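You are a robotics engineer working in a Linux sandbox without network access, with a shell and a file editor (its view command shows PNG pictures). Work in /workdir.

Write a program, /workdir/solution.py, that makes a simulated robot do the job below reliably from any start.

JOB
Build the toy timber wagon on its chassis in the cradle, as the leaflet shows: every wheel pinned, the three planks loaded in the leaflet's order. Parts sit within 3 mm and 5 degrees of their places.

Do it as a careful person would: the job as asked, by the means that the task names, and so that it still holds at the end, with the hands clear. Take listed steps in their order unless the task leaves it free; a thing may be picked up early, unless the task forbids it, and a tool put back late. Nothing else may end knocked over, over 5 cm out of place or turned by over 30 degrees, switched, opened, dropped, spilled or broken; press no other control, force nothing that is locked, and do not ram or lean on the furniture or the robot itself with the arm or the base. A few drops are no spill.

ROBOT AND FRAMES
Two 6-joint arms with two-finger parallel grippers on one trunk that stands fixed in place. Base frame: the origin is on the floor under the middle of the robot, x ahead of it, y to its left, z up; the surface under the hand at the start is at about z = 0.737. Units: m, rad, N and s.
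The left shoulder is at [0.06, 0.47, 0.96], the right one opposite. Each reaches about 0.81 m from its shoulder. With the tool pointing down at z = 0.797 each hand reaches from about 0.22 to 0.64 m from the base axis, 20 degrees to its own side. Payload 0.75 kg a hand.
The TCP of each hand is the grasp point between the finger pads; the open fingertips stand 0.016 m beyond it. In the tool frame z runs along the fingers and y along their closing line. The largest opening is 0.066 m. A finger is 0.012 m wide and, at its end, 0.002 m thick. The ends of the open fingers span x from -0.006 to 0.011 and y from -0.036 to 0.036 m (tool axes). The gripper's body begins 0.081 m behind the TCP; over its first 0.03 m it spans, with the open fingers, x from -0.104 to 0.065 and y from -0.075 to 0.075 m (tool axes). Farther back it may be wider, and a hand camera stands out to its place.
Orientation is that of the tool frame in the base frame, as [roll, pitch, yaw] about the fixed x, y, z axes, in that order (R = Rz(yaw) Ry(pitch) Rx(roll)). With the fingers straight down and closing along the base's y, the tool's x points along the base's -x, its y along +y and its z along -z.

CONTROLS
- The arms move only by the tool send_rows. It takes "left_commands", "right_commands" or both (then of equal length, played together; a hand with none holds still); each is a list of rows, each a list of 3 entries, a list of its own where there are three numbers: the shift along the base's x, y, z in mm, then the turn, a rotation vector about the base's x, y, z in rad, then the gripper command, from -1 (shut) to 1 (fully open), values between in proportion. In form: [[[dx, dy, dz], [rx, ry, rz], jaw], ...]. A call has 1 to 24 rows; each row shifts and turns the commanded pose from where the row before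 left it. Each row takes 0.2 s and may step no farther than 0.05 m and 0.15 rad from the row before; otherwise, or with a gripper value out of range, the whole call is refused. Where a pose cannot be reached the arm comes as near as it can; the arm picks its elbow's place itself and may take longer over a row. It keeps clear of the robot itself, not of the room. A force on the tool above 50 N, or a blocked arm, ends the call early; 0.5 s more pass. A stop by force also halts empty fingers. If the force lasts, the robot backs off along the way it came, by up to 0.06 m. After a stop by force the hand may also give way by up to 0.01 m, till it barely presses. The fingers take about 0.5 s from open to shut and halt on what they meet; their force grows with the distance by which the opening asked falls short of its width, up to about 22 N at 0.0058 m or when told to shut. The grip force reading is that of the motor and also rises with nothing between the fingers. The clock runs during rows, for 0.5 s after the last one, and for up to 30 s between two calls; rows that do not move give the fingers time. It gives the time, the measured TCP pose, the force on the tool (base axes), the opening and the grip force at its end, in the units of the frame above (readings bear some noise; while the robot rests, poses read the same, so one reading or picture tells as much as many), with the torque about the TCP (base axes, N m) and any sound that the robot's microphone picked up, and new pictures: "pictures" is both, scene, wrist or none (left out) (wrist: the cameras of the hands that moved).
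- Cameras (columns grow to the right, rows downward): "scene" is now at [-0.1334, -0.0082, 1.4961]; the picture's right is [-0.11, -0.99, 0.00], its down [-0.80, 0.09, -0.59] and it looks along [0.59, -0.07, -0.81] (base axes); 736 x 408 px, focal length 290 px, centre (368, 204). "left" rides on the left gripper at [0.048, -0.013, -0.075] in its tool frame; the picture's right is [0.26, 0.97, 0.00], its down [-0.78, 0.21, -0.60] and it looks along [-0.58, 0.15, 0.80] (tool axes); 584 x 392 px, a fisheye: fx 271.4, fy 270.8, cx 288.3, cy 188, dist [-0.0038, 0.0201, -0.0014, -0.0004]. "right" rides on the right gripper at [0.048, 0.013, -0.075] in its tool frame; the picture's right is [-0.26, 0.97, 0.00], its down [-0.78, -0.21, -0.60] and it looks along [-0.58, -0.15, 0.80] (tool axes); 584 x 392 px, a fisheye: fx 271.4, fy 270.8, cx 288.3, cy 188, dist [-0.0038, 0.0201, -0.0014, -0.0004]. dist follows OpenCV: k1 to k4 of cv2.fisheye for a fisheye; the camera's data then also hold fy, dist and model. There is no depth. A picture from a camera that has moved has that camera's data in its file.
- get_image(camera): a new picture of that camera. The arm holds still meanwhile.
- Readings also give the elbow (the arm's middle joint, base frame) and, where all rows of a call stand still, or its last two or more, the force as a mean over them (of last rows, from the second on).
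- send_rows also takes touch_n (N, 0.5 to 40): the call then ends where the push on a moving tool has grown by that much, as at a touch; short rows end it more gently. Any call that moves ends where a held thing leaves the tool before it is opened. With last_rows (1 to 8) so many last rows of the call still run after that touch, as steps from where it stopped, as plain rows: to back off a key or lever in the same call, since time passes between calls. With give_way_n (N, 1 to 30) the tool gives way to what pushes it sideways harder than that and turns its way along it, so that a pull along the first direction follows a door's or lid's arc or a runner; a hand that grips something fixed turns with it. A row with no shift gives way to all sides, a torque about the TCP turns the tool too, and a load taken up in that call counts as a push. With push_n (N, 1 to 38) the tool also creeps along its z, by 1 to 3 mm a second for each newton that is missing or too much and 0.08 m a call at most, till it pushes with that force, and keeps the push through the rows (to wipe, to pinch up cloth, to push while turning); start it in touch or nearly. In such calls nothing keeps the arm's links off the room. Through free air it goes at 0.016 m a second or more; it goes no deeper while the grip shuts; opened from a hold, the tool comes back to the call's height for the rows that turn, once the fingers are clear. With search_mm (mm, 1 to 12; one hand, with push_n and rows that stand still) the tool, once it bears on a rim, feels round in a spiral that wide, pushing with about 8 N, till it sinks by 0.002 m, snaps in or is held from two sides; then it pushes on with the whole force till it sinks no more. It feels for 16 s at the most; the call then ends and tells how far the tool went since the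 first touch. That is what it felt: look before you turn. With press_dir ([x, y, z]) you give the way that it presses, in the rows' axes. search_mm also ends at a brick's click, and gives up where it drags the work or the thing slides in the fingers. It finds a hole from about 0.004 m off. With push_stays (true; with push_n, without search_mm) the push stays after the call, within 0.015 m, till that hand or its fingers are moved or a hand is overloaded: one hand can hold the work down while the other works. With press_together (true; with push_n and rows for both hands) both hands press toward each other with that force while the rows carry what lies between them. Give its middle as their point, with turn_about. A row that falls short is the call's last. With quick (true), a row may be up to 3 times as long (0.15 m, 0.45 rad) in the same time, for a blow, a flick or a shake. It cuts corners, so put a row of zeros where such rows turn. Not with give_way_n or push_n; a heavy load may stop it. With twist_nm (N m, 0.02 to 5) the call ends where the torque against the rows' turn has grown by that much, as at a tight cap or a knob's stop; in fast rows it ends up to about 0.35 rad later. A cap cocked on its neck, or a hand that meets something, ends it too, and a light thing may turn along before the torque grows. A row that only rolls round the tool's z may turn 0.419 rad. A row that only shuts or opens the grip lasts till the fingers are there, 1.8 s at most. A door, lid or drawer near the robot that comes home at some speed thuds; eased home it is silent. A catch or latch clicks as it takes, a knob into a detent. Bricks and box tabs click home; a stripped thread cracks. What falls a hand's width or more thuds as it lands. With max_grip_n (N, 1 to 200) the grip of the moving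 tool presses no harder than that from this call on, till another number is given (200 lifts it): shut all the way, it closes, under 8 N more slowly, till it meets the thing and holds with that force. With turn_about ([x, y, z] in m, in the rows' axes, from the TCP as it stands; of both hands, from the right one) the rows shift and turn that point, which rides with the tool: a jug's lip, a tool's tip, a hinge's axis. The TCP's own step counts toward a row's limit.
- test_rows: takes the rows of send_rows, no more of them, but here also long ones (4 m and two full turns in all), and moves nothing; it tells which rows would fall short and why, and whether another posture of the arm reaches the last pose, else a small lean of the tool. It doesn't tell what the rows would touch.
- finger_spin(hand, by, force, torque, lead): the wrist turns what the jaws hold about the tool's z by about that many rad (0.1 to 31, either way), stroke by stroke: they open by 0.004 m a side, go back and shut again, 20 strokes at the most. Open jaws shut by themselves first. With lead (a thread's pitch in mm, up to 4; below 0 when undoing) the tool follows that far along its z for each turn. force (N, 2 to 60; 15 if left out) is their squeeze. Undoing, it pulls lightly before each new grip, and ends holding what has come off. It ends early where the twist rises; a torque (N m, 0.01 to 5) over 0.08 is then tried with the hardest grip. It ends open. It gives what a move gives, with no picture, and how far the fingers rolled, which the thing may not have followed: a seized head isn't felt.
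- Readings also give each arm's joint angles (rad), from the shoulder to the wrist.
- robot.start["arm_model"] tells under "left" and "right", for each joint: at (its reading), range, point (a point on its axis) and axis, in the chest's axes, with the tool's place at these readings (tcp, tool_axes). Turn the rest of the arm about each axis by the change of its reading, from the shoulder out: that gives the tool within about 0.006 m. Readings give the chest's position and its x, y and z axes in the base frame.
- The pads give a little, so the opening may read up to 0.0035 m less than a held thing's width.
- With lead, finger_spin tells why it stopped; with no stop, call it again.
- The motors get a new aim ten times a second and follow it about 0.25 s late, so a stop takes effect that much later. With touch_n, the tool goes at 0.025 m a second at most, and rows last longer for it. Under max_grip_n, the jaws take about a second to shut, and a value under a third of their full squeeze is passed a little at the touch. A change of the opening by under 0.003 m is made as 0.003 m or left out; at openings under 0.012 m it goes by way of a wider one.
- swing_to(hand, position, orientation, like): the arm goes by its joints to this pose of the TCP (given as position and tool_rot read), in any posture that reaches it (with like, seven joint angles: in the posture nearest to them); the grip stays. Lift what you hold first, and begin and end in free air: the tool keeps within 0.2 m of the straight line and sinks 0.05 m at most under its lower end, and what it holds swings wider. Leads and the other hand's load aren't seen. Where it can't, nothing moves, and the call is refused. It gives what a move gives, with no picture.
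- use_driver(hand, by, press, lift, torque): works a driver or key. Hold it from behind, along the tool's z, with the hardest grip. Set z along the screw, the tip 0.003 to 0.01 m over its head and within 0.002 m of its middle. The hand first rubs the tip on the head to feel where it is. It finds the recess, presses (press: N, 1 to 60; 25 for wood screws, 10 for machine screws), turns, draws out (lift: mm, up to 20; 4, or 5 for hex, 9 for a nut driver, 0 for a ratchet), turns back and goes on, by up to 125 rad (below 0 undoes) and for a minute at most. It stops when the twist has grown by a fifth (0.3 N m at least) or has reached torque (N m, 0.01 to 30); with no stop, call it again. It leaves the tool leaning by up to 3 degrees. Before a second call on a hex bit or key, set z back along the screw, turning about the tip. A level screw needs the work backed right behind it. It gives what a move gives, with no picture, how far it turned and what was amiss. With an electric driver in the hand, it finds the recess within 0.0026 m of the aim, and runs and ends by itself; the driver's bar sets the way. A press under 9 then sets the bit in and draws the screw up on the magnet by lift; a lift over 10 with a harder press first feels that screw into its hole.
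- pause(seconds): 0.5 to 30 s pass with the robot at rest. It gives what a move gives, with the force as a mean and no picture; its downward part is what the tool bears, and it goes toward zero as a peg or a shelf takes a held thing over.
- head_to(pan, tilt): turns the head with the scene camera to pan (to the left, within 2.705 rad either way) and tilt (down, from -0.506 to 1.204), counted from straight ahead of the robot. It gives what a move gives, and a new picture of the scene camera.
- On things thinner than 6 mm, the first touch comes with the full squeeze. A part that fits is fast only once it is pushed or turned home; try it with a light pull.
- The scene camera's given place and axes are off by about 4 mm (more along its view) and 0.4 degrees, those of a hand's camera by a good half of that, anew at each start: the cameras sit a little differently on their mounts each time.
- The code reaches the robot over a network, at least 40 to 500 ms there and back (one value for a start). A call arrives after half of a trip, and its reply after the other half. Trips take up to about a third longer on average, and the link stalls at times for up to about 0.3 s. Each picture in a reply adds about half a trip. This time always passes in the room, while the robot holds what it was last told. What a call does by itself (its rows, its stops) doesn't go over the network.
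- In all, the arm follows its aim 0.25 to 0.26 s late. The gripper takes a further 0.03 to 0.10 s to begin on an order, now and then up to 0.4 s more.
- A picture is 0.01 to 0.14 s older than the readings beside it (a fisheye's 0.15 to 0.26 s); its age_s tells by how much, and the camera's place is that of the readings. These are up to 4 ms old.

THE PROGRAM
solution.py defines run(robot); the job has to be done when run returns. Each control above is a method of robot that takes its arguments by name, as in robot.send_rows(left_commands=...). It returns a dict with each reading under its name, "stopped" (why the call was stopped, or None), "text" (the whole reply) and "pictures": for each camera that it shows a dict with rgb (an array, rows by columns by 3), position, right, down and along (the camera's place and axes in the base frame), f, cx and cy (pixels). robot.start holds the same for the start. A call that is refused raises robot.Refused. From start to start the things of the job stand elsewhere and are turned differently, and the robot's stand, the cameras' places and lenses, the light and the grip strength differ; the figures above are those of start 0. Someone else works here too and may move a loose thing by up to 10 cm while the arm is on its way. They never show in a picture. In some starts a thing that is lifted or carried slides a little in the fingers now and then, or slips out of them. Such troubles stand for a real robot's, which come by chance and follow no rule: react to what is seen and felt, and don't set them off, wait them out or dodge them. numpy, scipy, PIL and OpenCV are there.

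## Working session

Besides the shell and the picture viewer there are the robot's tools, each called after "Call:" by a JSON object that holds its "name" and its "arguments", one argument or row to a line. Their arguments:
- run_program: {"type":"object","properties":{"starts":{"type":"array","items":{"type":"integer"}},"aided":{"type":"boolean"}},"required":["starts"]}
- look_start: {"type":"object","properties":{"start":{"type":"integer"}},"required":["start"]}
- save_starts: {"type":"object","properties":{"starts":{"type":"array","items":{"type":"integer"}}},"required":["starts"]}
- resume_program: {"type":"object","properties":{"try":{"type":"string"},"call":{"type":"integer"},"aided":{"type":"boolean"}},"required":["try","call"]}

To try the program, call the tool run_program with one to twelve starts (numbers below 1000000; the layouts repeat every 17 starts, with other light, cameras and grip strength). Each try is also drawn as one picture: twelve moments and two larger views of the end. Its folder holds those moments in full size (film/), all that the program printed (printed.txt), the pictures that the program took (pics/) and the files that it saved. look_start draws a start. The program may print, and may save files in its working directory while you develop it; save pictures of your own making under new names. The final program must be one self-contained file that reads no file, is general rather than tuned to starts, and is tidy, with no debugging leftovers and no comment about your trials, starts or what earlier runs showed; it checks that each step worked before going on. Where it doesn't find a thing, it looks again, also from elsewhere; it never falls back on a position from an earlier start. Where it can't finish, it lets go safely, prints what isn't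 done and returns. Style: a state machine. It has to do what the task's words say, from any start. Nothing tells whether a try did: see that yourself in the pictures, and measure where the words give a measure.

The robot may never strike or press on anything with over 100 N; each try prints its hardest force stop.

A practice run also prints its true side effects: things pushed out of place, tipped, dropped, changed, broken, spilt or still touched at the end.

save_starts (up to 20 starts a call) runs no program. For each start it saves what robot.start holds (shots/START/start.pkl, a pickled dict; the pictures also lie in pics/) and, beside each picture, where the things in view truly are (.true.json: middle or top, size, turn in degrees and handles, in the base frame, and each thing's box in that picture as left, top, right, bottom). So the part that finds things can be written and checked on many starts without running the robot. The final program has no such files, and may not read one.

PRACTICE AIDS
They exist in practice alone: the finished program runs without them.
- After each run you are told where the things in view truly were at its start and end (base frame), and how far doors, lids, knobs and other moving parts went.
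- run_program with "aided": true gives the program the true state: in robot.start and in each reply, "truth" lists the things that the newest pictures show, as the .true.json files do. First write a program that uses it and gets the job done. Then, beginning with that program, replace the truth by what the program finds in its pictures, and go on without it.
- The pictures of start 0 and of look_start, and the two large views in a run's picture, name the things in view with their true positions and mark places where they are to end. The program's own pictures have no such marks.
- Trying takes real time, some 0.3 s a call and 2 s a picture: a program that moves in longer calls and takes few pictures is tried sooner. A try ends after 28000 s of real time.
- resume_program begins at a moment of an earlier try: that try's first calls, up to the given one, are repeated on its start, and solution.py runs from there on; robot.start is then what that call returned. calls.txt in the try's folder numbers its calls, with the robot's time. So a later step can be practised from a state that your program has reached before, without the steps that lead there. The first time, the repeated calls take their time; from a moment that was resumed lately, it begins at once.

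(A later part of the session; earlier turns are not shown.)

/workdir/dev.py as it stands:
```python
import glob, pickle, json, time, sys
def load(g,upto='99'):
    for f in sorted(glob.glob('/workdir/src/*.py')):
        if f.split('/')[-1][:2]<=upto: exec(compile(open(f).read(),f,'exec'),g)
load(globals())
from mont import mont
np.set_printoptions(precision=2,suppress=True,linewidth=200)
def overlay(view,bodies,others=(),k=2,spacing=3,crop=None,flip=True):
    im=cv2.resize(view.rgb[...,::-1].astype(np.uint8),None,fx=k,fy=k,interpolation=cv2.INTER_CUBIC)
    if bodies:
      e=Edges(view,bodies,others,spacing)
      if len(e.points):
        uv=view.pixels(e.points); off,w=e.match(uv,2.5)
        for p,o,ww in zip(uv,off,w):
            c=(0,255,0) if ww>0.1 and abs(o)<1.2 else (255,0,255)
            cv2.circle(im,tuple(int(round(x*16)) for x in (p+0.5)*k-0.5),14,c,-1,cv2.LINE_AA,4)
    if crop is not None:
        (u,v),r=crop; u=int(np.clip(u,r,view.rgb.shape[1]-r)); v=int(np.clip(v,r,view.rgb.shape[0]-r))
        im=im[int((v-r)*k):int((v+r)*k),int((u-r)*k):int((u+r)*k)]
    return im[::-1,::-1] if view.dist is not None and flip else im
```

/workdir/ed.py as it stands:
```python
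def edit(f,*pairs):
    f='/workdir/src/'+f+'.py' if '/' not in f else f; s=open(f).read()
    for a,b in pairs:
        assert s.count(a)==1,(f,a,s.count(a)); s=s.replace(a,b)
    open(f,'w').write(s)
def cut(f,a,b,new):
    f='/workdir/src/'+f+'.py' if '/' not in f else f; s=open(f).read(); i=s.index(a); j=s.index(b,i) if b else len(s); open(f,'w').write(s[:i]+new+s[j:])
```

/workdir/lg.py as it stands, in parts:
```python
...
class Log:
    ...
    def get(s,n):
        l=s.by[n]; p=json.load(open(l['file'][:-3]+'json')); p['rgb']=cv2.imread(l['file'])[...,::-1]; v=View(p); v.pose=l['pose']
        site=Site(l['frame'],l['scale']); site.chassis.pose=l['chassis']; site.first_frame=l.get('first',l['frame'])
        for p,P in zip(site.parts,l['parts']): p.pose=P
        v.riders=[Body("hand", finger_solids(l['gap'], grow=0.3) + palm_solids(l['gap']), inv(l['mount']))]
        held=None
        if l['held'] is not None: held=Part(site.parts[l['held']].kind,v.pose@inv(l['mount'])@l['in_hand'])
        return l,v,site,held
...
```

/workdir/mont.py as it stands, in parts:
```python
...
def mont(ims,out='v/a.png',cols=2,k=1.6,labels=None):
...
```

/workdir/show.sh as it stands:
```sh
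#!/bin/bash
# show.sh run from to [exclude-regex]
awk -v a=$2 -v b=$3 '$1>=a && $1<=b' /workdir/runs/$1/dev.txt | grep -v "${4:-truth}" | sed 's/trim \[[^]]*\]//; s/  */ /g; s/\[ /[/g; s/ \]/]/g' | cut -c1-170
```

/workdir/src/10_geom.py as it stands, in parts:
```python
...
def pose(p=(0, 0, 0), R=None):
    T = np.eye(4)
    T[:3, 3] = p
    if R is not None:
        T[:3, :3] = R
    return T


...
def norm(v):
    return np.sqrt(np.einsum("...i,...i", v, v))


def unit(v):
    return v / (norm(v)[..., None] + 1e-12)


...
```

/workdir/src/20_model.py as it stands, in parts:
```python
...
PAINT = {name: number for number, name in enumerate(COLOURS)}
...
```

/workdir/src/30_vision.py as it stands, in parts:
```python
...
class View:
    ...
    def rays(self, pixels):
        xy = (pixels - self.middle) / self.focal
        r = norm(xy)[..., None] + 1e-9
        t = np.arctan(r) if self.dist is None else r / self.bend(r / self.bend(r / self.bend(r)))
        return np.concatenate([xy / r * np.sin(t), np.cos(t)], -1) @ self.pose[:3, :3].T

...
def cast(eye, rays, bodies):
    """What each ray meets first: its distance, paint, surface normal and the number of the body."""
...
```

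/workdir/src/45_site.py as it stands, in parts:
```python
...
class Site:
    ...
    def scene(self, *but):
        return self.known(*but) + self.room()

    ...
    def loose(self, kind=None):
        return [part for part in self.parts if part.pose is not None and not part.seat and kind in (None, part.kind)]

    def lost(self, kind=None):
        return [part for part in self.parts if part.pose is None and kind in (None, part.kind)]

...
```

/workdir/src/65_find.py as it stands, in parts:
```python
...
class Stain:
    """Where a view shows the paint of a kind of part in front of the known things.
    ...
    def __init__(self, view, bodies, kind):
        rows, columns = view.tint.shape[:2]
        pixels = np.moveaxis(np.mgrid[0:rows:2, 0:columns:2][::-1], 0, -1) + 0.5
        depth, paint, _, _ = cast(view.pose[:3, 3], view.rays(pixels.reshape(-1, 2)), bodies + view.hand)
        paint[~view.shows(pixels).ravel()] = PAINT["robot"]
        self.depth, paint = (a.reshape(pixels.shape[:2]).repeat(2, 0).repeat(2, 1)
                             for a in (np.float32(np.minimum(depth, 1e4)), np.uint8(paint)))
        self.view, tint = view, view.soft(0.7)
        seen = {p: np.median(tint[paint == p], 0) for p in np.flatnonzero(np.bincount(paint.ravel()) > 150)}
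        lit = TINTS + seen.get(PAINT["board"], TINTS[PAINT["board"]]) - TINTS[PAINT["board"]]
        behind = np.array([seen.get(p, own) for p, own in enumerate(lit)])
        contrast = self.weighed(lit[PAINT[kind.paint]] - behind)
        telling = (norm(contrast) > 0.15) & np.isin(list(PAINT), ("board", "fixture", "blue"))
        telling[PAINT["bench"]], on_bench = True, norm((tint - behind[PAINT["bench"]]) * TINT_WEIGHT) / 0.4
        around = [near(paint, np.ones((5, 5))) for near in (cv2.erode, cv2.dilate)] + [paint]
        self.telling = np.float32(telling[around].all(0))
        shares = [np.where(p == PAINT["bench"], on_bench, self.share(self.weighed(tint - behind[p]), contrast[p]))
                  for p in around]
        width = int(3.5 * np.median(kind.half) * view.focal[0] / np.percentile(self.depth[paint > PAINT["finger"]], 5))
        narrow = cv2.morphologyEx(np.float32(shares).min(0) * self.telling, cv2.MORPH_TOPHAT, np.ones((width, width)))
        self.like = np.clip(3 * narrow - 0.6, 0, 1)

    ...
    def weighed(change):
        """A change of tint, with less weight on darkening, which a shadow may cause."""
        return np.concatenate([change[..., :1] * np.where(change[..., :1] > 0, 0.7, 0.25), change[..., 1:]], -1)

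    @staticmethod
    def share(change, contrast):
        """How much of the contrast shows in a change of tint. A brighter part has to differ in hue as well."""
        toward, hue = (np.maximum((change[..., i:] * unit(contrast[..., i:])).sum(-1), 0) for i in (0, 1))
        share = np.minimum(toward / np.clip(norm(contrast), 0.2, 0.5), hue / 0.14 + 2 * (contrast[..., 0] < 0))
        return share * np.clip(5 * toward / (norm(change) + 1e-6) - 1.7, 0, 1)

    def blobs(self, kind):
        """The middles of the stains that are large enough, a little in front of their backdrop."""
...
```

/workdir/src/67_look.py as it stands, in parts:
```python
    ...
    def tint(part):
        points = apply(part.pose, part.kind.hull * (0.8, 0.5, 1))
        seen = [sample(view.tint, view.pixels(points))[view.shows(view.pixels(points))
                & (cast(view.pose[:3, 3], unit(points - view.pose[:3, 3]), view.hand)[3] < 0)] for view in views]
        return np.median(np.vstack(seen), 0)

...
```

```bash
cd /workdir && grep -n "SETBACK\|!!\|== " runs/014_start13/dev.txt | sed 's/  */ /g' | cut -c1-220 | tail -60
```

```text
347:292 == choose clock 677 cpu 83 board [-79.9 -46. -0.3]
348:292 ## SETBACK no way was found to fit the front left linchpin
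349:292 == recover clock 677 cpu 85 board [-79.9 -46. -0.3]
350:292 == look_around clock 677 cpu 85 board [-79.9 -46. -0.3]
372:308 == choose clock 721 cpu 88 board [-79.8 -45.9 -0.3]
373:308 == search clock 721 cpu 88 board [-79.8 -45.9 -0.3]
426:358 == choose clock 830 cpu 109 board [-79.2 -46. -0.6]
427:358 == pick clock 830 cpu 109 board [-79.2 -46. -0.6]
435:366 == press clock 849 cpu 110 board [-79.2 -46. -0.6]
442:370 == release clock 854 cpu 112 board [-79.4 -45.9 -0.5]
445:373 == choose clock 859 cpu 113 board [-79.4 -45.9 -0.5]
446:373 ## SETBACK no way was found to fit the front left linchpin
447:373 == recover clock 859 cpu 114 board [-79.4 -45.9 -0.5]
448:373 == choose clock 859 cpu 114 board [-79.4 -45.9 -0.5]
449:373 ## SETBACK no way was found to fit the front left linchpin
450:373 == recover clock 859 cpu 115 board [-79.4 -45.9 -0.5]
451:373 == look_around clock 859 cpu 115 board [-79.4 -45.9 -0.5]
475:391 == choose clock 909 cpu 119 board [-78.5 -45.9 -0.5]
476:391 == search clock 909 cpu 119 board [-78.5 -45.9 -0.5]
524:437 == choose clock 1017 cpu 138 board [-78.7 -46.2 -0.5]
525:437 ## SETBACK no way was found to fit the front left linchpin
526:437 == recover clock 1017 cpu 139 board [-78.7 -46.2 -0.5]
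527:437 == choose clock 1017 cpu 139 board [-78.7 -46.2 -0.5]
528:437 ## SETBACK no way was found to fit the front left linchpin
529:437 == recover clock 1017 cpu 140 board [-78.7 -46.2 -0.5]
530:437 == look_around clock 1017 cpu 140 board [-78.7 -46.2 -0.5]
554:453 == choose clock 1058 cpu 144 board [-78.4 -46.2 -0.5]
555:453 == search clock 1058 cpu 144 board [-78.4 -46.2 -0.5]
610:503 == choose clock 1177 cpu 164 board [-78.6 -46.7 -0.5]
611:503 ## SETBACK no way was found to fit the front left linchpin
612:503 == recover clock 1177 cpu 165 board [-78.6 -46.7 -0.5]
613:503 == choose clock 1177 cpu 165 board [-78.6 -46.7 -0.5]
614:503 ## SETBACK no way was found to fit the front left linchpin
615:503 == recover clock 1177 cpu 166 board [-78.6 -46.7 -0.5]
616:503 == look_around clock 1177 cpu 166 board [-78.6 -46.7 -0.5]
640:519 == choose clock 1219 cpu 169 board [-78.5 -46.7 -0.5]
641:519 ## SETBACK no way was found to fit the front left linchpin
642:519 == recover clock 1219 cpu 170 board [-78.5 -46.7 -0.5]
643:519 == choose clock 1219 cpu 170 board [-78.5 -46.7 -0.5]
644:519 ## SETBACK no way was found to fit the front left linchpin
645:519 == recover clock 1219 cpu 171 board [-78.5 -46.7 -0.5]
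646:519 == look_around clock 1219 cpu 171 board [-78.5 -46.7 -0.5]
670:535 == choose clock 1261 cpu 175 board [-77. -46.7 -0.5]
671:535 ## SETBACK no way was found to fit the front left linchpin
672:535 == recover clock 1261 cpu 176 board [-77. -46.7 -0.5]
673:535 == choose clock 1261 cpu 176 board [-77. -46.7 -0.5]
674:535 ## SETBACK no way was found to fit the front left linchpin
675:535 == recover clock 1261 cpu 177 board [-77. -46.7 -0.5]
676:535 == look_around clock 1261 cpu 177 board [-77. -46.7 -0.5]
700:551 == choose clock 1304 cpu 181 board [-78. -46.7 -0.5]
701:551 ## SETBACK no way was found to fit the front left linchpin
702:551 == recover clock 1304 cpu 182 board [-78. -46.7 -0.5]
703:551 == choose clock 1304 cpu 182 board [-78. -46.7 -0.5]
704:551 ## SETBACK no way was found to fit the front left linchpin
705:551 == recover clock 1304 cpu 183 board [-78. -46.7 -0.5]
706:551 == close clock 1304 cpu 183 board [-78. -46.7 -0.5]
716:565 !! ['stopped in row 16 (right hand): the force on the tool passed its limit at 53 N (the readings are from after the stop); the commanded pose is now the measured one'] {'stopped': 'stopped in row 16 (right hand)
717:565 ## SETBACK stopped in row 16 (right hand): the force on the tool passed its limit at 53 N (the readings are from after the stop); the commanded pose is now the measured one
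718:565 == recover clock 1340 cpu 185 board [-77.6 -46. -0.4]
721:569 == close clock 1348 cpu 185 board [-77.6 -46. -0.4]
```

```bash
cd /workdir && grep -n "SETBACK\|!!\|== \|cost\|ident" runs/014_start14/dev.txt | sed 's/  */ /g' | cut -c1-200 | sed -n '1,140p' | tail -75
```

```text
323:289 == press clock 756 cpu 81 board [-45.5 58.8 0.2]
327:291 == release clock 760 cpu 82 board [-45.5 58.8 0.2]
330:294 == choose clock 765 cpu 82 board [-45.5 58.8 0.2]
331:294 == pick clock 765 cpu 84 board [-45.5 58.8 0.2]
332:294 linchpin [ 67.4 -373.1 5.4] -> None right cost 1.22 grip 15 open 24 toolz [ -0. -0. -10.]
340:303 == put_aside clock 784 cpu 85 board [-45.5 58.8 0.2]
348:312 == choose clock 801 cpu 86 board [-45.5 58.8 0.2]
349:312 == pick clock 801 cpu 87 board [-45.5 58.8 0.2]
350:312 linchpin [-112.9 -119. 5.8] -> rear left linchpin left cost 1.18 grip 4 open 24 toolz [ 4. -4.1 -8.2]
359:323 == carry clock 827 cpu 87 board [-45.5 58.8 0.2]
363:326 == insert clock 838 cpu 88 board [-45.5 58.8 0.2]
368:329 == press clock 844 cpu 89 board [-45.5 58.8 0.2]
372:331 == release clock 848 cpu 90 board [-45.5 58.8 0.2]
375:334 == choose clock 853 cpu 90 board [-45.4 58.8 0.2]
376:334 == pick clock 853 cpu 91 board [-45.4 58.8 0.2]
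377:334 linchpin [ 2.7 -246.4 5.5] -> None right cost 3.43 grip 32 open 18 toolz [ -0. -0. -10.]
386:344 == put_aside clock 876 cpu 92 board [-45.4 58.8 0.2]
394:353 == choose clock 893 cpu 93 board [-45.4 58.8 0.2]
395:353 == pick clock 893 cpu 94 board [-45.4 58.8 0.2]
396:353 linchpin [-112.2 -116.1 5.5] -> front left linchpin left cost 1.48 grip 4 open 24 toolz [ 4. -4.1 -8.2]
405:364 == carry clock 920 cpu 95 board [-45.4 58.8 0.2]
409:367 == insert clock 930 cpu 95 board [-45.3 58.8 0.2]
414:370 == press clock 936 cpu 96 board [-45.3 58.8 0.2]
418:372 == release clock 939 cpu 96 board [-45.3 58.8 0.2]
421:375 == choose clock 945 cpu 97 board [-45.3 58.8 0.2]
422:375 == pick clock 945 cpu 98 board [-45.3 58.8 0.2]
423:375 bolster [-157.8 -9. 10. ] -> None right cost 1.87 grip 4 open 34 toolz [ 0. -0.1 -10. ]
434:388 == put_aside clock 973 cpu 99 board [-45.3 58.8 0.2]
442:397 == choose clock 989 cpu 100 board [-45.3 58.8 0.2]
443:397 == pick clock 989 cpu 100 board [-45.3 58.8 0.2]
444:397 bolster [ 41.3 -125.8 10. ] -> rear bolster right cost 1.84 grip 22 open 34 toolz [ 0.1 6.4 -7.6]
452:405 == carry clock 1003 cpu 101 board [-45.3 58.8 0.2]
456:407 == insert clock 1009 cpu 102 board [-45.3 58.8 0.2]
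463:412 == press clock 1018 cpu 103 board [-45.3 58.8 0.2]
467:414 == release clock 1021 cpu 103 board [-45.3 58.8 0.2]
470:417 == choose clock 1026 cpu 104 board [-45.3 58.8 0.2]
471:417 == search clock 1026 cpu 104 board [-45.3 58.8 0.2]
475:421 ident bolster 1 0.46 [ -9.6 -104.7 31.8] tilt 96 true-seen [-23.2 -19.6 -19.7] tilt 90
486:432 ident bolster 1 0.44 [ -34.8 -130.6 9.9] tilt 0 true-seen [2. 6.4 2.2] tilt 90
491:436 ident bolster 1 0.44 [ -70.9 -100.1 31.5] tilt 97 true-seen [ 38.1 -24.1 -19.4] tilt 90
495:440 ident bolster 1 0.72 [ -34.3 -127.4 10.9] tilt 89 true-seen [1.4 3.1 1.2] tilt 90
512:459 ident bolster 1 0.58 [ -58.1 -149.4 37.1] tilt 122 true-seen [ 25.2 25.1 -25. ] tilt 90
538:487 == choose clock 1236 cpu 129 board [-45.3 58.8 0.2]
539:487 == search clock 1236 cpu 129 board [-45.3 58.8 0.2]
542:490 ident bolster 1 0.50 [ -25.7 -112.5 33.1] tilt 118 true-seen [ -7.2 -11.8 -21. ] tilt 90
559:510 ident bolster 1 0.68 [ -33.2 -128.4 10.7] tilt 89 true-seen [0.4 4.2 1.4] tilt 90
565:516 ident bolster 2 0.75 [ -34.2 -127.7 11.3] tilt 89 true-seen [1.4 3.4 0.8] tilt 90
566:516 == choose clock 1332 cpu 138 board [-45.3 58.8 0.2]
567:516 ## SETBACK no way was found to fit the front bolster
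568:516 == recover clock 1332 cpu 140 board [-45.3 58.8 0.2]
569:516 == choose clock 1332 cpu 140 board [-45.3 58.8 0.2]
570:516 ## SETBACK no way was found to fit the front bolster
571:516 == recover clock 1332 cpu 142 board [-45.3 58.8 0.2]
572:516 == look_around clock 1332 cpu 142 board [-45.3 58.8 0.2]
601:539 == choose clock 1404 cpu 146 board [-45.3 58.8 0.2]
602:539 == pick clock 1404 cpu 147 board [-45.3 58.8 0.2]
603:539 linchpin [-37.4 -76.3 48.6] -> front right linchpin right cost 0.52 grip 7 open 24 toolz [ 0.3 2.6 -9.7]
611:547 == carry clock 1418 cpu 148 board [-45.3 58.8 0.2]
615:549 == insert clock 1421 cpu 148 board [-45.3 58.8 0.2]
621:552 == press clock 1428 cpu 149 board [-45.3 58.8 0.2]
632:558 == release clock 1440 cpu 151 board [-45.3 58.8 0.2]
635:561 == choose clock 1445 cpu 152 board [-45.3 58.8 0.2]
636:561 ## SETBACK no way was found to fit the front bolster
637:561 == recover clock 1445 cpu 154 board [-45.3 58.8 0.2]
638:561 == choose clock 1445 cpu 154 board [-45.3 58.8 0.2]
639:561 ## SETBACK no way was found to fit the front bolster
640:561 == recover clock 1445 cpu 155 board [-45.3 58.8 0.2]
641:561 == look_around clock 1445 cpu 155 board [-45.3 58.8 0.2]
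670:584 == choose clock 1517 cpu 159 board [-45.3 58.8 0.2]
671:584 == search clock 1517 cpu 159 board [-45.3 58.8 0.2]
709:626 == choose clock 1628 cpu 176 board [-45.3 58.8 0.2]
710:626 ## SETBACK no way was found to fit the front bolster
711:626 == recover clock 1628 cpu 177 board [-45.3 58.8 0.2]
712:626 == choose clock 1628 cpu 177 board [-45.3 58.8 0.2]
713:626 ## SETBACK no way was found to fit the front bolster
```

```bash
cd /workdir && ./show.sh 014_start13 551 600 | head -50; grep -n "bolster" runs/014_start14/dev.txt | sed 's/  */ /g' | cut -c1-170 | head -20; cat runs/014_start14/printed.txt | tail -5
```

```text
551 look_at [52.2 93.6 41.6] 0.83/829
551 wagon x -1.1 0.89/544 0.77/305
551 seat front left wheel 0.93/168 True [-0.2 0. 0.7 -0. 0. -0.] True true-seen [1.8 3.3 -0.4] tilt 90
551 seat rear left wheel 0.96/158 True [-0.2 0.1 0.2 0. -0.4 0.] True true-seen [2. 4.2 -0.2] tilt 90
551 seat rear left linchpin 0.98/49 True [-0.2 0.1 -1.6 -0.4 -0.7 0.] True true-seen [1.7 5. 2.] tilt 4
551 == choose clock 1304 cpu 181 board [-78. -46.7 -0.5]
551 ## SETBACK no way was found to fit the front left linchpin
551 == recover clock 1304 cpu 182 board [-78. -46.7 -0.5]
551 == choose clock 1304 cpu 182 board [-78. -46.7 -0.5]
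551 ## SETBACK no way was found to fit the front left linchpin
551 == recover clock 1304 cpu 183 board [-78. -46.7 -0.5]
551 == close clock 1304 cpu 183 board [-78. -46.7 -0.5]
552 mv 22 miss [0.9 -1.4 1.8] F [3. -0.6 0.4]
553 mv 22 miss [-0.2 -0.3 -0.3] F [-1.3 -1.4 -0.1]
555 mv 10 miss [0. 1.2 0.1] F [0.1 0.9 1.1]
557 mv 5 miss [-1. -1.3 -1.1] F [-1.2 0.2 1.]
558 handle [-95.6 -203.8 19.] [0. 0. -1.] 0.23 29.6 0.93/501
559 mv 20 miss [0.5 0.8 -0.8] F [-1.8 1.3 0.7]
561 mv 10 miss [0.8 0.2 0.] F [0.8 -0.2 0.8]
563 mv 5 miss [0.2 -0.7 -0.2] F [0.7 -0.2 1.]
564 handle [-26. 203.8 19.] [0. 0. -1.] 0.23 29.6 0.62/316
565 !! ['stopped in row 16 (right hand): the force on the tool passed its limit at 53 N (the readings are from after the stop); the commanded pose is now the measured one
565 ## SETBACK stopped in row 16 (right hand): the force on the tool passed its limit at 53 N (the readings are from after the stop); the commanded pose is now the measur
565 == recover clock 1340 cpu 185 board [-77.6 -46. -0.4]
567 mv 8 miss [4.5 3.2 6.4] F [-0.5 -0.6 -0.8]
569 mv 8 miss [3.4 -2.4 5.3] F [-0.3 0.7 -1.8]
569 == close clock 1348 cpu 185 board [-77.6 -46. -0.4]
570 mv 23 miss [5.5 3.7 8.5] F [2.8 0.4 0.6]
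571 mv 21 miss [5.1 -4.3 7.3] F [1.3 -0.8 1.]
572 mv 22 miss [3.3 2.3 4.] F [-2.5 -2. -0.1]
574 mv 11 miss [1.2 1.3 2.3] F [-0.5 -0.2 0.5]
576 mv 5 miss [5. 2.8 4.7] F [-0.6 -0.5 1.4]
577 mv 2 miss [5.5 3.9 4.6] F [-0.6 -0.5 -0.1]
578 mv 2 miss [3.4 2.1 3.6] F [-0.7 -1.4 0.2]
579 handle [-95.6 -203.8 19.] [0. 0. -1.] 0.23 29.6 0.92/497
580 mv 20 miss [3.8 -1.3 4.7] F [-1.6 1.3 0.5]
582 mv 11 miss [0.9 -1.7 3.] F [0.6 0.2 0.7]
583 mv 1 miss [2.3 -2. 2.1] F [0.3 1.1 0.7]
585 mv 5 miss [1.3 -0. 1.6] F [-1.4 1.8 1.3]
586 handle [-26. 203.8 19.] [0. 0. -1.] 0.23 29.6 0.71/367
589 pull [77.3 46.5 0. 0. 0. 0.4] got [65.7 32.9 0. 0. 0. 0.6] gaps [29.6, 29.6] [array([-2.9, -1.2, 6.6]), array([-2.8, 1.4, 8.1])]
591 pull [11.8 13.5 0. 0. 0. -0.2] got [4.8 5. 0. 0. 0. 0.1] gaps [29.6, 30.0] [array([-4. , -3.4, 8.3]), array([-4.7, 2.1, 8.2])]
593 pull [7. 8.5 0. 0. 0. -0.2] got [0.1 0.2 0. 0. 0. 0.] gaps [29.6, 30.0] [array([-2.6, -3.4, 8.8]), array([-4.2, 1.9, 8.6])]
595 mv 8 miss [2.1 1.4 3.3] F [0.1 0.4 -1.8]
598 mv 8 miss [3.7 -2. 3.7] F [1.3 -1.1 -1.5]
27:30 ident bolster 12 0.87 [-158.1 -9.2 10.1] tilt 0 true-seen [1.9 4.3 1. ] tilt 0
28:30 ident bolster 12 0.94 [-158.1 -9.3 10.3] tilt 0 true-seen [1.9 4.4 0.8] tilt 0
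34:36 ident bolster 2 0.85 [-157.9 -8.9 10. ] tilt 0 true-seen [1.8 4. 1.1] tilt 0
74:68 ident bolster 1 0.44 [ -37. -118.7 16.6] tilt 78 true-seen [ 0.6 -2.7 -5.5] tilt 0
78:72 ident bolster 1 0.62 [ -37.7 -125.5 10.8] tilt 90 true-seen [1.2 4.1 0.3] tilt 0
92:86 ident bolster 1 0.53 [-44. -94.8 20. ] tilt 146 true-seen [ 7.5 -26.6 -9. ] tilt 0
100:93 ident bolster 1 0.70 [ -37.7 -124.9 9.8] tilt 179 true-seen [1.3 3.5 1.2] tilt 0
423:375 bolster [-157.8 -9. 10. ] -> None right cost 1.87 grip 4 open 34 toolz [ 0. -0.1 -10. ]
444:397 bolster [ 41.3 -125.8 10. ] -> rear bolster right cost 1.84 grip 22 open 34 toolz [ 0.1 6.4 -7.6]
469:417 seat rear bolster 0.92/252 True [-0.9 -0.3 0.5 -0.5 0.1 -0.4] True true-seen [1.8 3.6 0.3] tilt 0
475:421 ident bolster 1 0.46 [ -9.6 -104.7 31.8] tilt 96 true-seen [-23.2 -19.6 -19.7] tilt 90
486:432 ident bolster 1 0.44 [ -34.8 -130.6 9.9] tilt 0 true-seen [2. 6.4 2.2] tilt 90
491:436 ident bolster 1 0.44 [ -70.9 -100.1 31.5] tilt 97 true-seen [ 38.1 -24.1 -19.4] tilt 90
495:440 ident bolster 1 0.72 [ -34.3 -127.4 10.9] tilt 89 true-seen [1.4 3.1 1.2] tilt 90
512:459 ident bolster 1 0.58 [ -58.1 -149.4 37.1] tilt 122 true-seen [ 25.2 25.1 -25. ] tilt 90
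542:490 ident bolster 1 0.50 [ -25.7 -112.5 33.1] tilt 118 true-seen [ -7.2 -11.8 -21. ] tilt 90
559:510 ident bolster 1 0.68 [ -33.2 -128.4 10.7] tilt 89 true-seen [0.4 4.2 1.4] tilt 90
565:516 ident bolster 2 0.75 [ -34.2 -127.7 11.3] tilt 89 true-seen [1.4 3.4 0.8] tilt 90
567:516 ## SETBACK no way was found to fit the front bolster
570:516 ## SETBACK no way was found to fit the front bolster
Setback: no way was found to fit the front bolster
Setback: no way was found to fit the front bolster
Setback: no way was found to fit the front bolster
Setback: no way was found to fit the front bolster
seated 8 calls 769 clock 2007 cpu 227
```

```bash
cd /workdir && grep -H " pull " data/logs/01*/dev.txt | sed 's/data.logs.//; s/dev.txt://; s/  */ /g; s/array//g; s/ 0\. 0\. 0\.//g' | cut -c1-170
```

```text
013_start14/73 pull [-11.5 62.2 0. ] got [-10.4 59.8 0.1] gaps [29.1, 29.1] [([-3. , -3. , 2.7]), ([ 2.4, -0.8, -0.4])]
013_start14/393 pull [ 10.2 -61.8 -0.2] got [ 11. -61.4 -0.3] gaps [29.1, 29.1] [([ 2.4, 3. , -2.7]), ([-2.3, 3. , 0.4])]
013_start15/81 pull [-146.7 59.6 0. ] got [-142.3 57.4 -0.1] gaps [29.4, 29.4] [([ 1.4, 0.6, -14.8]), ([0.9, 0.2, 0.1])]
013_start15/83 pull [-4.4 2.1 0.1] got [-1.7 0.9 0. ] gaps [29.4, 29.4] [([ 0.2, -0.6, -11.6]), ([ 2.8, -1.3, -1.2])]
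013_start15/1660 pull [141.8 -50.4 0.4] got [139. -47.5 0.6] gaps [29.4, 29.8] [([-3.9, -2.7, 7.3]), ([-5.7, 3.4, -0.1])]
013_start15/1662 pull [ 2.7 -2.9 -0.2] got [ 0.1 -0.2 -0. ] gaps [29.4, 30.099999999999998] [([-5. , -1. , 3.3]), ([-4.4, 3.1, -1. ])]
013_start15/1664 pull [ 2.7 -2.7 -0.2] got [ 0.1 -0. -0. ] gaps [29.4, 30.099999999999998] [([-6.3, -1.4, 1.8]), ([-1.4, 1.2, 2.1])]
013_start6/79 pull [-14.8 -5.8 0. ] got [-15.2 -5.3 0. ] gaps [28.7, 28.7] [([ 1.5, 0.2, -3.5]), ([ 1.6, -1.8, -4.1])]
013_start6/1683 pull [ 33.4 -29.6 -2. ] got [ 32.8 -28.6 -1.8] gaps [28.7, 28.7] [([-1.7, -0.7, 2.3]), ([-2.7, 1.2, 4.9])]
014_start0/82 pull [-120.9 92.4 0. ] got [-120.6 89.2 -0.4] gaps [28.1, 28.1] [([ 0.3, -1.1, -10.8]), ([ 1.4, -1.1, -0.1])]
014_start0/84 pull [-0.3 3.2 0.4] got [0.1 0.2 0. ] gaps [28.1, 28.1] [([-0.9, -4.3, 0.3]), ([ 1.6, -3.2, -2.2])]
014_start0/86 pull [-0.4 3. 0.4] got [0. 0.2 0. ] gaps [28.1, 28.1] [([-1.6, -3.6, -1. ]), ([ 1.2, -3.2, -2.6])]
014_start0/589 pull [121.5 -86.5 1.1] got [117.7 -79.5 0.9] gaps [28.1, 28.1] [([-5.8, -2.5, 3.1]), ([-2.8, 3.1, 3.6])]
014_start0/591 pull [ 3.8 -7.1 0.2] got [ 0.5 -0.4 -0. ] gaps [28.1, 28.5] [([-3.4, -0.3, 5.6]), ([-1.3, 3.4, 9.8])]
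014_start0/593 pull [ 3.3 -6.7 0.2] got [ 0.2 -0.2 -0. ] gaps [28.1, 28.5] [([-3.7, -0.9, 6.4]), ([-3.7, 5.2, 1.3])]
014_start1/165 pull [-105.3 -7.5 0. ] got [-103.7 -7.2 0.2] gaps [28.8, 28.8] [([ 2.7, 2.2, -5.3]), ([ 4.2, -2.4, -6.5])]
014_start1/544 pull [102.6 7. -0. ] got [95.6 7. -0.3] gaps [29.0, 28.8] [([-2.8, -2.7, 4. ]), ([-4.1, 0.2, 9.3])]
014_start1/546 pull [ 7. -0. 0.3] got [ 0.7 -0.1 0. ] gaps [29.0, 29.0] [([-3.4, -2.8, 7.2]), ([-4.7, 1.3, 9.7])]
014_start1/548 pull [6.3 0. 0.3] got [1.4 0.1 0. ] gaps [29.0, 29.0] [([-4.5, -2.5, 4.6]), ([-3.8, 1.7, 7.7])]
014_start13/87 pull [-84.3 -50.1 0. ] got [-78.5 -45.3 -0.2] gaps [29.6, 29.6] [([ 4.4, 3.7, -1.9]), ([ 4.3, -2.4, -2. ])]
014_start13/89 pull [-5.7 -4.8 0.2] got [-1.5 -1.1 0. ] gaps [29.6, 29.6] [([ 3.2, 5.4, -8.7]), ([ 3.8, -2.5, -2.6])]
014_start13/91 pull [-4.3 -3.8 0.2] got [-0.2 -0.2 -0. ] gaps [29.6, 29.6] [([ 3.5, 5.4, -6.7]), ([ 3.2, -0.6, -4.3])]
014_start13/589 pull [77.3 46.5 0.4] got [65.7 32.9 0.6] gaps [29.6, 29.6] [([-2.9, -1.2, 6.6]), ([-2.8, 1.4, 8.1])]
014_start13/591 pull [11.8 13.5 -0.2] got [4.8 5. 0.1] gaps [29.6, 30.0] [([-4. , -3.4, 8.3]), ([-4.7, 2.1, 8.2])]
014_start13/593 pull [ 7. 8.5 -0.2] got [0.1 0.2 0. ] gaps [29.6, 30.0] [([-2.6, -3.4, 8.8]), ([-4.2, 1.9, 8.6])]
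014_start14/131 pull [-46.7 60.3 0. ] got [-45.3 58.8 0.2] gaps [29.1, 29.1] [([-1.4, -2.3, 0. ]), ([ 2.1, -2.3, -2.6])]
014_start2/82 pull [ -37.1 -126.7 0. ] got [ -35.7 -125.6 -0. ] gaps [28.6, 28.6] [([ 0.3, 0.7, -5.4]), ([-3.9, 5.4, -0.6])]
014_start5/137 pull [-92.2 -32.9 0. ] got [-90.6 -30.9 -0.1] gaps [28.8, 28.8] [([ 5.4, 3.4, -6.1]), ([ 3.6, -2.4, 0.6])]
014_start5/506 pull [89.8 31.2 0.1] got [85.8 27.5 0.6] gaps [28.8, 28.8] [([-2.1, -1.7, 0.8]), ([-3.3, 1.1, 2.2])]
014_start5/508 pull [ 4. 3.7 -0.5] got [0.5 0.2 0. ] gaps [29.1, 28.8] [([-4.2, -5.8, 2. ]), ([-5.5, 2.4, 2.1])]
014_start5/510 pull [ 3.6 3.5 -0.6] got [0.5 0.1 0. ] gaps [29.1, 28.8] [([-3.4, -5.5, 2. ]), ([-6.2, 2.6, 1.2])]
014_start8/131 pull [-122.5 59.5 0. ] got [-124.3 59.7 0.2] gaps [27.7, 27.7] [([ 2.7, 2.8, -6.6]), ([ 0.7, -0.4, -1.5])]
014_start8/499 pull [123.9 -61.3 -0.2] got [122.8 -59.4 -0.3] gaps [27.7, 27.7] [([-3.2, -1. , 3.5]), ([-2.8, 2.3, 1.9])]
```

```bash
cd /workdir && ./show.sh 014_start14 24 100 "mv" | head -70; cat fd.py
```

```text
30 stand dark plank 0.98/890 [-0.3 0.1 -0.1] [-0.2 0. 0.]
30 stand pale plank 0.86/479 [0. -0.1 -0.] [0.5 -0.1 -0.]
30 stand reddish plank 0.86/731 [0.1 0.3 0.1] [0. -0.4 0.]
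30 stand small wheel 0.90/718 [0. -0. 0.1] [-0.1 0. -0.3]
30 stand small wheel 0.91/741 [0. 0.1 0.1] [-0.3 0. -0.2]
30 stand large wheel 0.94/772 [0.1 -0. 0.1] [-0.1 0. -0.4]
30 stand large wheel 0.94/833 [-0.1 -0. 0.] [-0.2 -0. 0.1]
30 stand stake 0.94/116 [-0.1 -0.2 -0.] [-0.2 0.3 0.]
30 stand stake 0.76/107 [-0.2 0.4 0.] [0.6 0.5 -0.]
30 stand stake 0.88/94 [0.1 -0.3 0.1] [-0.1 0.2 -0.]
30 stand stake 0.87/85 [0. -0.1 0.] [-0. 0.4 -0.]
30 ident bolster 12 0.87 [-158.1 -9.2 10.1] tilt 0 true-seen [1.9 4.3 1.] tilt 0
30 ident bolster 12 0.94 [-158.1 -9.3 10.3] tilt 0 true-seen [1.9 4.4 0.8] tilt 0
34 look_at [-158.1 -9.3 10.3] 0.89/510
36 look_at [-158.1 -9.3 10.3] 0.91/638
36 ident bolster 2 0.85 [-157.9 -8.9 10.] tilt 0 true-seen [1.8 4. 1.1] tilt 0
36 ident linchpin 12 0.86 [1.8 -246.4 5.3] tilt 89 true-seen [1.5 3.8 0.8] tilt 90
36 ident linchpin 12 0.91 [72.9 -144.8 5.4] tilt 90 true-seen [2.1 3.9 0.7] tilt 90
36 ident linchpin 12 0.79 [18.5 -376.9 5.1] tilt 90 true-seen [-13.5 134. 1.] tilt 90
36 ident linchpin 12 0.89 [66.7 -370.9 5.] tilt 89 true-seen [-52.2 142.4 1.] tilt 90
38 look_at [72.9 -144.8 5.4] 0.88/232
40 look_at [72.9 -144.8 5.4] 0.89/269
40 ident linchpin 2 0.96 [72.9 -144.6 5.6] tilt 89 true-seen [2. 3.8 0.5] tilt 90
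42 look_at [66.7 -370.9 5.] 0.96/247
44 look_at [66.7 -370.9 5.] 0.93/131
44 ident linchpin 2 0.93 [66.2 -370.9 5.4] tilt 90 true-seen [2. 4.3 0.7] tilt 90
46 look_at [1.8 -246.4 5.3] 0.89/624
48 look_at [1.8 -246.4 5.3] 0.92/590
48 ident linchpin 2 0.85 [1.6 -246.5 5.5] tilt 90 true-seen [1.7 3.9 0.6] tilt 90
50 look_at [18.5 -376.9 5.1] 0.91/427
52 look_at [18.5 -376.9 5.1] 0.83/297
52 ident linchpin 2 0.91 [18.3 -376.8 5.3] tilt 89 true-seen [1.8 3.6 0.8] tilt 90
52 == choose clock 149 cpu 30 board [0. 0. 0.]
52 == search clock 149 cpu 30 board [0. 0. 0.]
54 look_at [0. 0. 0.] 0.94/939
56 look_at [60. -65. 0.] 0.92/662
60 look_at [60. 65. 0.] 0.87/633
64 look_at [-130. -65. -0.] 0.90/1102
68 look_at [-130. 65. 0.] 0.88/1147
68 ident bolster 1 0.44 [-37. -118.7 16.6] tilt 78 true-seen [0.6 -2.7 -5.5] tilt 0
72 look_at [60. -195. 0.] 0.91/620
72 ident bolster 1 0.62 [-37.7 -125.5 10.8] tilt 90 true-seen [1.2 4.1 0.3] tilt 0
74 look_at [-37.7 -125.5 10.8] 0.88/709
76 look_at [-37.7 -125.5 10.8] 0.90/896
80 look_at [60. 195. 0.] 0.94/592
83 look_at [-130. -195. -0.] 0.90/923
86 look_at [-130. 195. 0.] 0.87/822
86 ident bolster 1 0.53 [-44. -94.8 20.] tilt 146 true-seen [7.5 -26.6 -9.] tilt 0
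89 look_at [-44. -94.8 20.] 0.88/799
91 look_at [-44. -94.8 20.] 0.92/945
93 look_at [60. -325. 0.] 0.91/464
93 ident bolster 1 0.70 [-37.7 -124.9 9.8] tilt 179 true-seen [1.3 3.5 1.2] tilt 0
96 look_at [60. 325. 0.] 0.96/511
99 look_at [-130. -325. -0.] 0.92/568
from sv import *
import lg
def data(d):
    if d.startswith('data/sv'):
        D,site,V,T=survey_of(d); return site,V,T
    g=lg.Log(d); L=g.L[:12]; site=g.get(g.L[12]['n'])[2]; site.seats,site.parts=kit(site.scale); V=[]; T=[]
    for l in L:
        v=g.get(l['n'])[1]; v.pose=pose(v.pose[:3,3]*site.scale/l['scale'],v.pose[:3,:3]); V.append(v)
        for t in l['truth'] or []:
            if 'centre' not in t: continue
            t['p']=apply(inv(site.frame),np.array(t['centre'])*1000)
            if not any(u['name']==t['name'] and norm(u['p']-t['p'])<5 for u in T): T.append(t)
    return site,V,T
if __name__=='__main__':
  for d in sys.argv[1:]:
    site,V,T=data(d); s=site.scale; print(d)
    for kind in (site.parts[7].kind,site.parts[-1].kind):
        t0=time.time(); F=Finder(site,kind,V); C=F.candidates(); tr=[t for t in T if kind.name in t['name']]; K=[]
        for q,P in C:
            if all(norm((P-Q)[:3,3])>12 for _,Q in K): K.append((q,P))
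        for i,(q,P) in enumerate(K[:len(tr)+1]):
            c=apply(P,(0,0,-10*s*(kind.name=='linchpin'))); u=min(tr,key=lambda t:norm(t['p']-c))
            if q>0: print('   ',kind.name[:3],'%.2f'%q,c.round(0),'tilt %d/%d'%(angle(P[:3,2],Z),u['tilt']),'err',(c-u['p']).round(0) if norm(c-u['p'])<20 else 'FALSE')
        for p,(q,P) in zip([p for p in site.parts if p.kind is kind],K): p.pose=P
        print('      %d spots %.1fs'%(len(C),time.time()-t0))
```

```bash
cd /workdir && cat t29.py; cat > t30.py <<'E'
from lg import *
g=Log(sys.argv[1]); ims=[]
for n in map(int,sys.argv[3:]):
    l,v,site,held=g.get(n); kind=site.parts[int(sys.argv[2])].kind
    st=Stain(v,site.scene(),kind)
    ims+= [v.rgb[::-1,::-1,::-1].astype(np.uint8), cv2.cvtColor(np.uint8(st.like*200+st.telling*55)[::-1,::-1],cv2.COLOR_GRAY2BGR)]
mont(ims,cols=2,k=1)
E
python3 t30.py 014_start14 7 74 76 93
```

```text
from lg import *
ims=[]
for run,c in (('014_start5',(336,13,764)),('014_start8',(371,-61,759)),('014_start1',(449,-441,754))):
    g=Log(run); L=[l for l in g.L if 'file' in l and l['n']<112]; site=g.get(L[-1]['n'])[2]; c=apply(inv(site.frame),np.array(c,float)); print(c)
    C=[]
    for l in L:
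        _,v,s,_=g.get(l['n'])
        if v.shows(v.pixels(c),20) and cast(v.pose[:3,3],unit(c-v.pose[:3,3])[None],v.hand)[3][0]<0: C.append((norm(c-v.pose[:3,3]),l['n'],v,s))
    print([(int(d),n) for d,n,_,_ in sorted(C,key=first)])
    for d,n,v,s in sorted(C,key=first)[:3]:
        ims.append(overlay(v,[],k=3,crop=(v.pixels(c),40))); st=Stain(v,s.scene(),s.parts[-1].kind); w=copy.copy(v); w.rgb=np.dstack([st.like*255,st.telling*100,st.like*0]); ims.append(overlay(w,[],k=3,crop=(v.pixels(c),40)))
mont(ims,cols=6,k=1)
```

View /workdir/v/a.png

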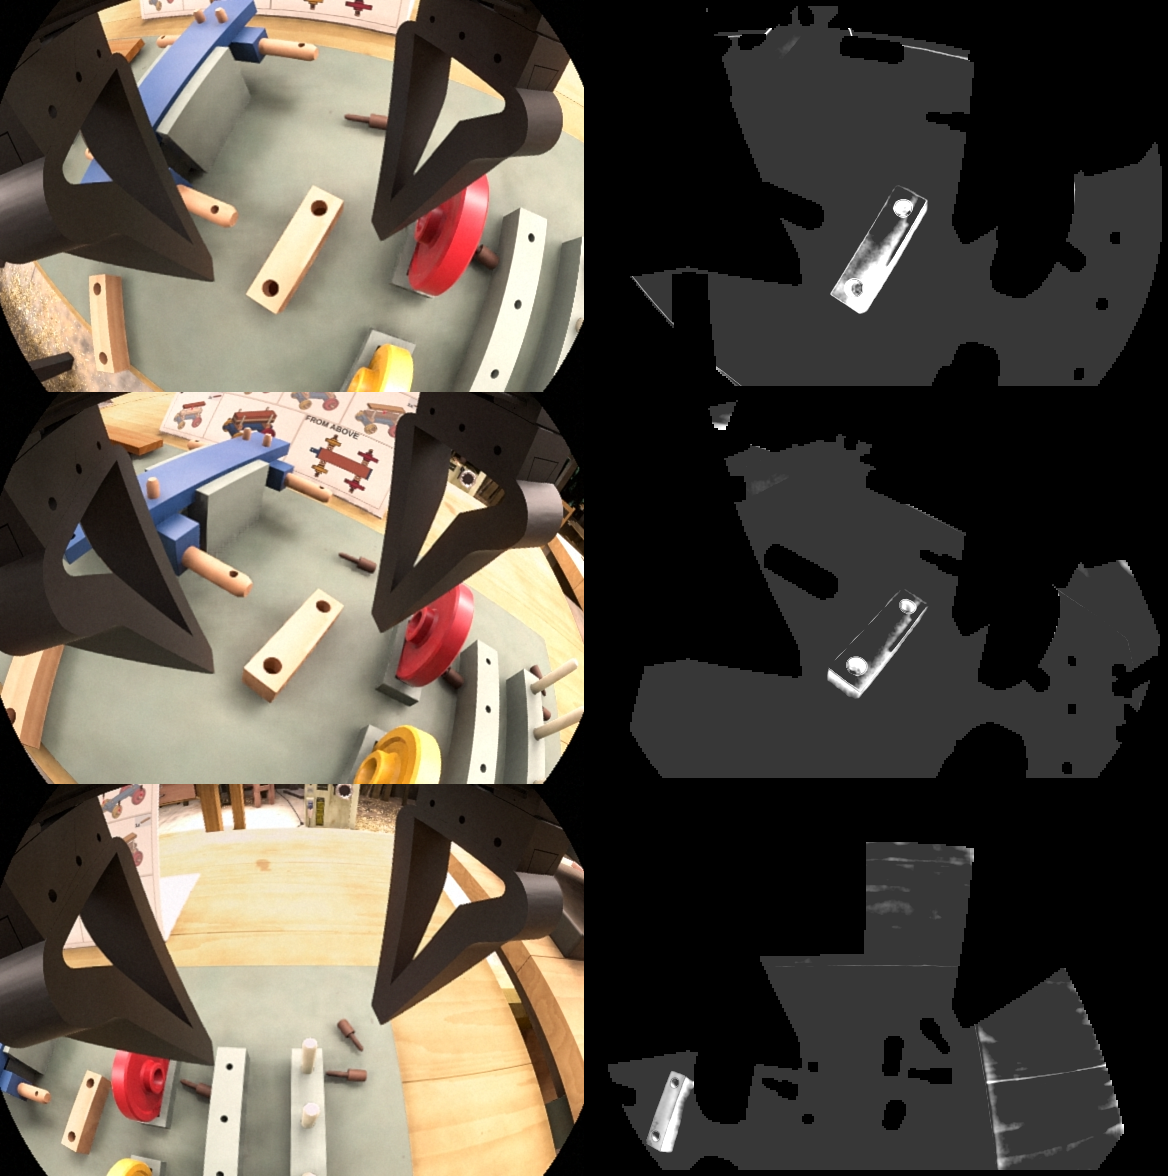

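```bash
cd /workdir && cat > mb.py <<'E'
# mask benchmark: recall on loose parts / false blobs
from lg import *
import collections
runs=sorted(glob.glob('data/logs/01[34]*'))
def cases():
    for d in runs:
        g=Log(d); L=[l for l in g.L if 'file' in l]
        L=L[12:60:6]+L[60:150:18]
        for l in L: yield d,g,l['n']
if __name__=='__main__':
    R=collections.defaultdict(list); FP=collections.defaultdict(list); names=sys.argv[1:]
    for d,g,n in cases():
        l,v,site,held=g.get(n)
        if held: continue
        rows,cols=v.tint.shape[:2]; px=np.moveaxis(np.mgrid[0:rows:2,0:cols:2][::-1],0,-1)+0.5
        sc=site.scene(); own=cast(v.pose[:3,3],v.rays(px.reshape(-1,2)),sc+v.hand)[3].reshape(px.shape[:2]).repeat(2,0).repeat(2,1)
        for kind in dict.fromkeys(p.kind for p in site.parts):
            if names and not any(w in kind.name for w in names): continue
            parts=site.loose(kind); st=Stain(v,site.scene(*parts),kind)
            for p in parts:
                m=cv2.erode(np.uint8(own==sc.index(p)),np.ones((3,3)))*st.telling>0
                if m.sum()>60: R[kind.name].append((st.like[m].mean(),d[-11:],n))
            if not site.lost(kind):
                f=[s for s in st.blobs(kind) if all(norm(s-p.pose[:3,3])>kind.half.max()+15 for p in parts)]
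                FP[kind.name].append((len(f),d[-11:],n))
    for k in R:
        r=np.array([x[0] for x in R[k]]); print('%-14s n=%3d recall mean %.2f p10 %.2f p25 %.2f  false/pic %.2f'%(k,len(r),r.mean(),*np.percentile(r,(10,25)),np.mean([x[0] for x in FP[k]])),[(x[1][-8:],x[2]) for x in sorted(R[k])[:3]],[(x[1][-8:],x[2]) for x in sorted(FP[k])[-2:]])
E
time python3 mb.py
```

```text
reddish plank  n= 57 recall mean 0.97 p10 0.89 p25 0.99  false/pic 0.55 [('4_start8', 330), ('4_start1', 30), ('_start15', 35)] [('_start13', 110), ('_start14', 114)]
small wheel    n= 72 recall mean 0.98 p10 0.93 p25 1.00  false/pic 0.87 [('_start14', 33), ('_start14', 83), ('4_start0', 96)] [('4_start1', 109), ('4_start1', 137)]
large wheel    n= 91 recall mean 0.99 p10 0.99 p25 1.00  false/pic 1.06 [('_start14', 338), ('4_start1', 372), ('_start14', 80)] [('_start13', 65), ('_start13', 334)]
stake          n= 69 recall mean 0.57 p10 0.12 p25 0.25  false/pic 2.05 [('_start15', 395), ('4_start2', 47), ('_start13', 50)] [('4_start1', 109), ('_start13', 110)]
linchpin       n= 51 recall mean 0.96 p10 0.85 p25 1.00  false/pic 1.78 [('_start15', 93), ('3_start6', 228), ('_start15', 93)] [('_start13', 110), ('_start13', 288)]
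bolster        n= 59 recall mean 0.94 p10 0.82 p25 0.95  false/pic 0.92 [('_start14', 83), ('_start14', 58), ('_start13', 110)] [('4_start1', 149), ('_start13', 110)]
dark plank     n= 51 recall mean 1.00 p10 1.00 p25 1.00  false/pic 0.60 [('4_start0', 286), ('4_start8', 330), ('_start14', 328)] [('4_start1', 109), ('_start13', 65)]
pale plank     n= 42 recall mean 0.54 p10 0.17 p25 0.33  false/pic 0.48 [('_start14', 397), ('4_start0', 180), ('4_start2', 92)] [('_start13', 65), ('_start13', 110)]
real	2m18.268s
user	4m5.414s
sys	0m9.940s
```

```bash
cd /workdir && python3 - <<'E'
from ed import *
edit('65_find',
("""        shares = [np.where(p == PAINT["bench"], on_bench, self.share(self.weighed(tint - behind[p]), contrast[p]))
                  for p in around]
""","""        shares = [np.where(p == PAINT["bench"], on_bench, self.share(self.weighed(tint - behind[p]), contrast[p], p))
                  for p in around]
"""),
('''    def share(change, contrast):
        """How much of the contrast shows in a change of tint. A brighter part has to differ in hue as well."""
        toward, hue = (np.maximum((change[..., i:] * unit(contrast[..., i:])).sum(-1), 0) for i in (0, 1))
        share = np.minimum(toward / np.clip(norm(contrast), 0.2, 0.5), hue / 0.14 + 2 * (contrast[..., 0] < 0))
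''','''    def share(change, contrast, backdrop):
        """How much of the contrast shows in a change of tint. Mere brightness only tells on the even board."""
        toward, hue = (np.maximum((change[..., i:] * unit(contrast[..., i:])).sum(-1), 0) for i in (0, 1))
        glare = np.maximum(change[..., 0] - 0.1, 0) * (backdrop == PAINT["board"]) + (contrast[..., 0] < 0)
        share = np.minimum(toward / np.clip(norm(contrast), 0.2, 0.5), (hue + glare) / 0.14)
'''))
E
time python3 mb.py stake bolster pale
```

```text
stake          n= 69 recall mean 0.62 p10 0.14 p25 0.31  false/pic 3.46 [('4_start2', 47), ('_start15', 395), ('_start13', 50)] [('4_start2', 239), ('_start13', 110)]
bolster        n= 59 recall mean 0.95 p10 0.87 p25 0.95  false/pic 1.24 [('_start14', 83), ('_start13', 110), ('4_start5', 264)] [('4_start1', 149), ('_start13', 110)]
pale plank     n= 42 recall mean 0.68 p10 0.36 p25 0.59  false/pic 0.90 [('_start14', 397), ('4_start2', 92), ('_start15', 93)] [('_start14', 33), ('_start14', 58)]
real	0m58.278s
user	1m41.206s
sys	0m5.254s
```

```bash
cd /workdir && cat > t30.py <<'E'
from lg import *
ims=[]
for a in sys.argv[1:]:
    r,k,n=a.split(':'); g=Log('data/logs/'+r if not r.startswith('r') else r[1:])
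    l,v,site,held=g.get(int(n)); kind=site.parts[int(k)].kind
    st=Stain(v,site.scene(*site.loose(kind)),kind)
    ims+= [v.rgb[::-1,::-1,::-1].astype(np.uint8), cv2.cvtColor(np.uint8(st.like*200+st.telling*55)[::-1,::-1],cv2.COLOR_GRAY2BGR)]
mont(ims,cols=4,k=0.66)
E
python3 t30.py 014_start14:7:76 014_start14:7:83 014_start14:1:397 014_start2:1:92 014_start2:9:47 014_start13:9:110
```

```text
(no output)
```

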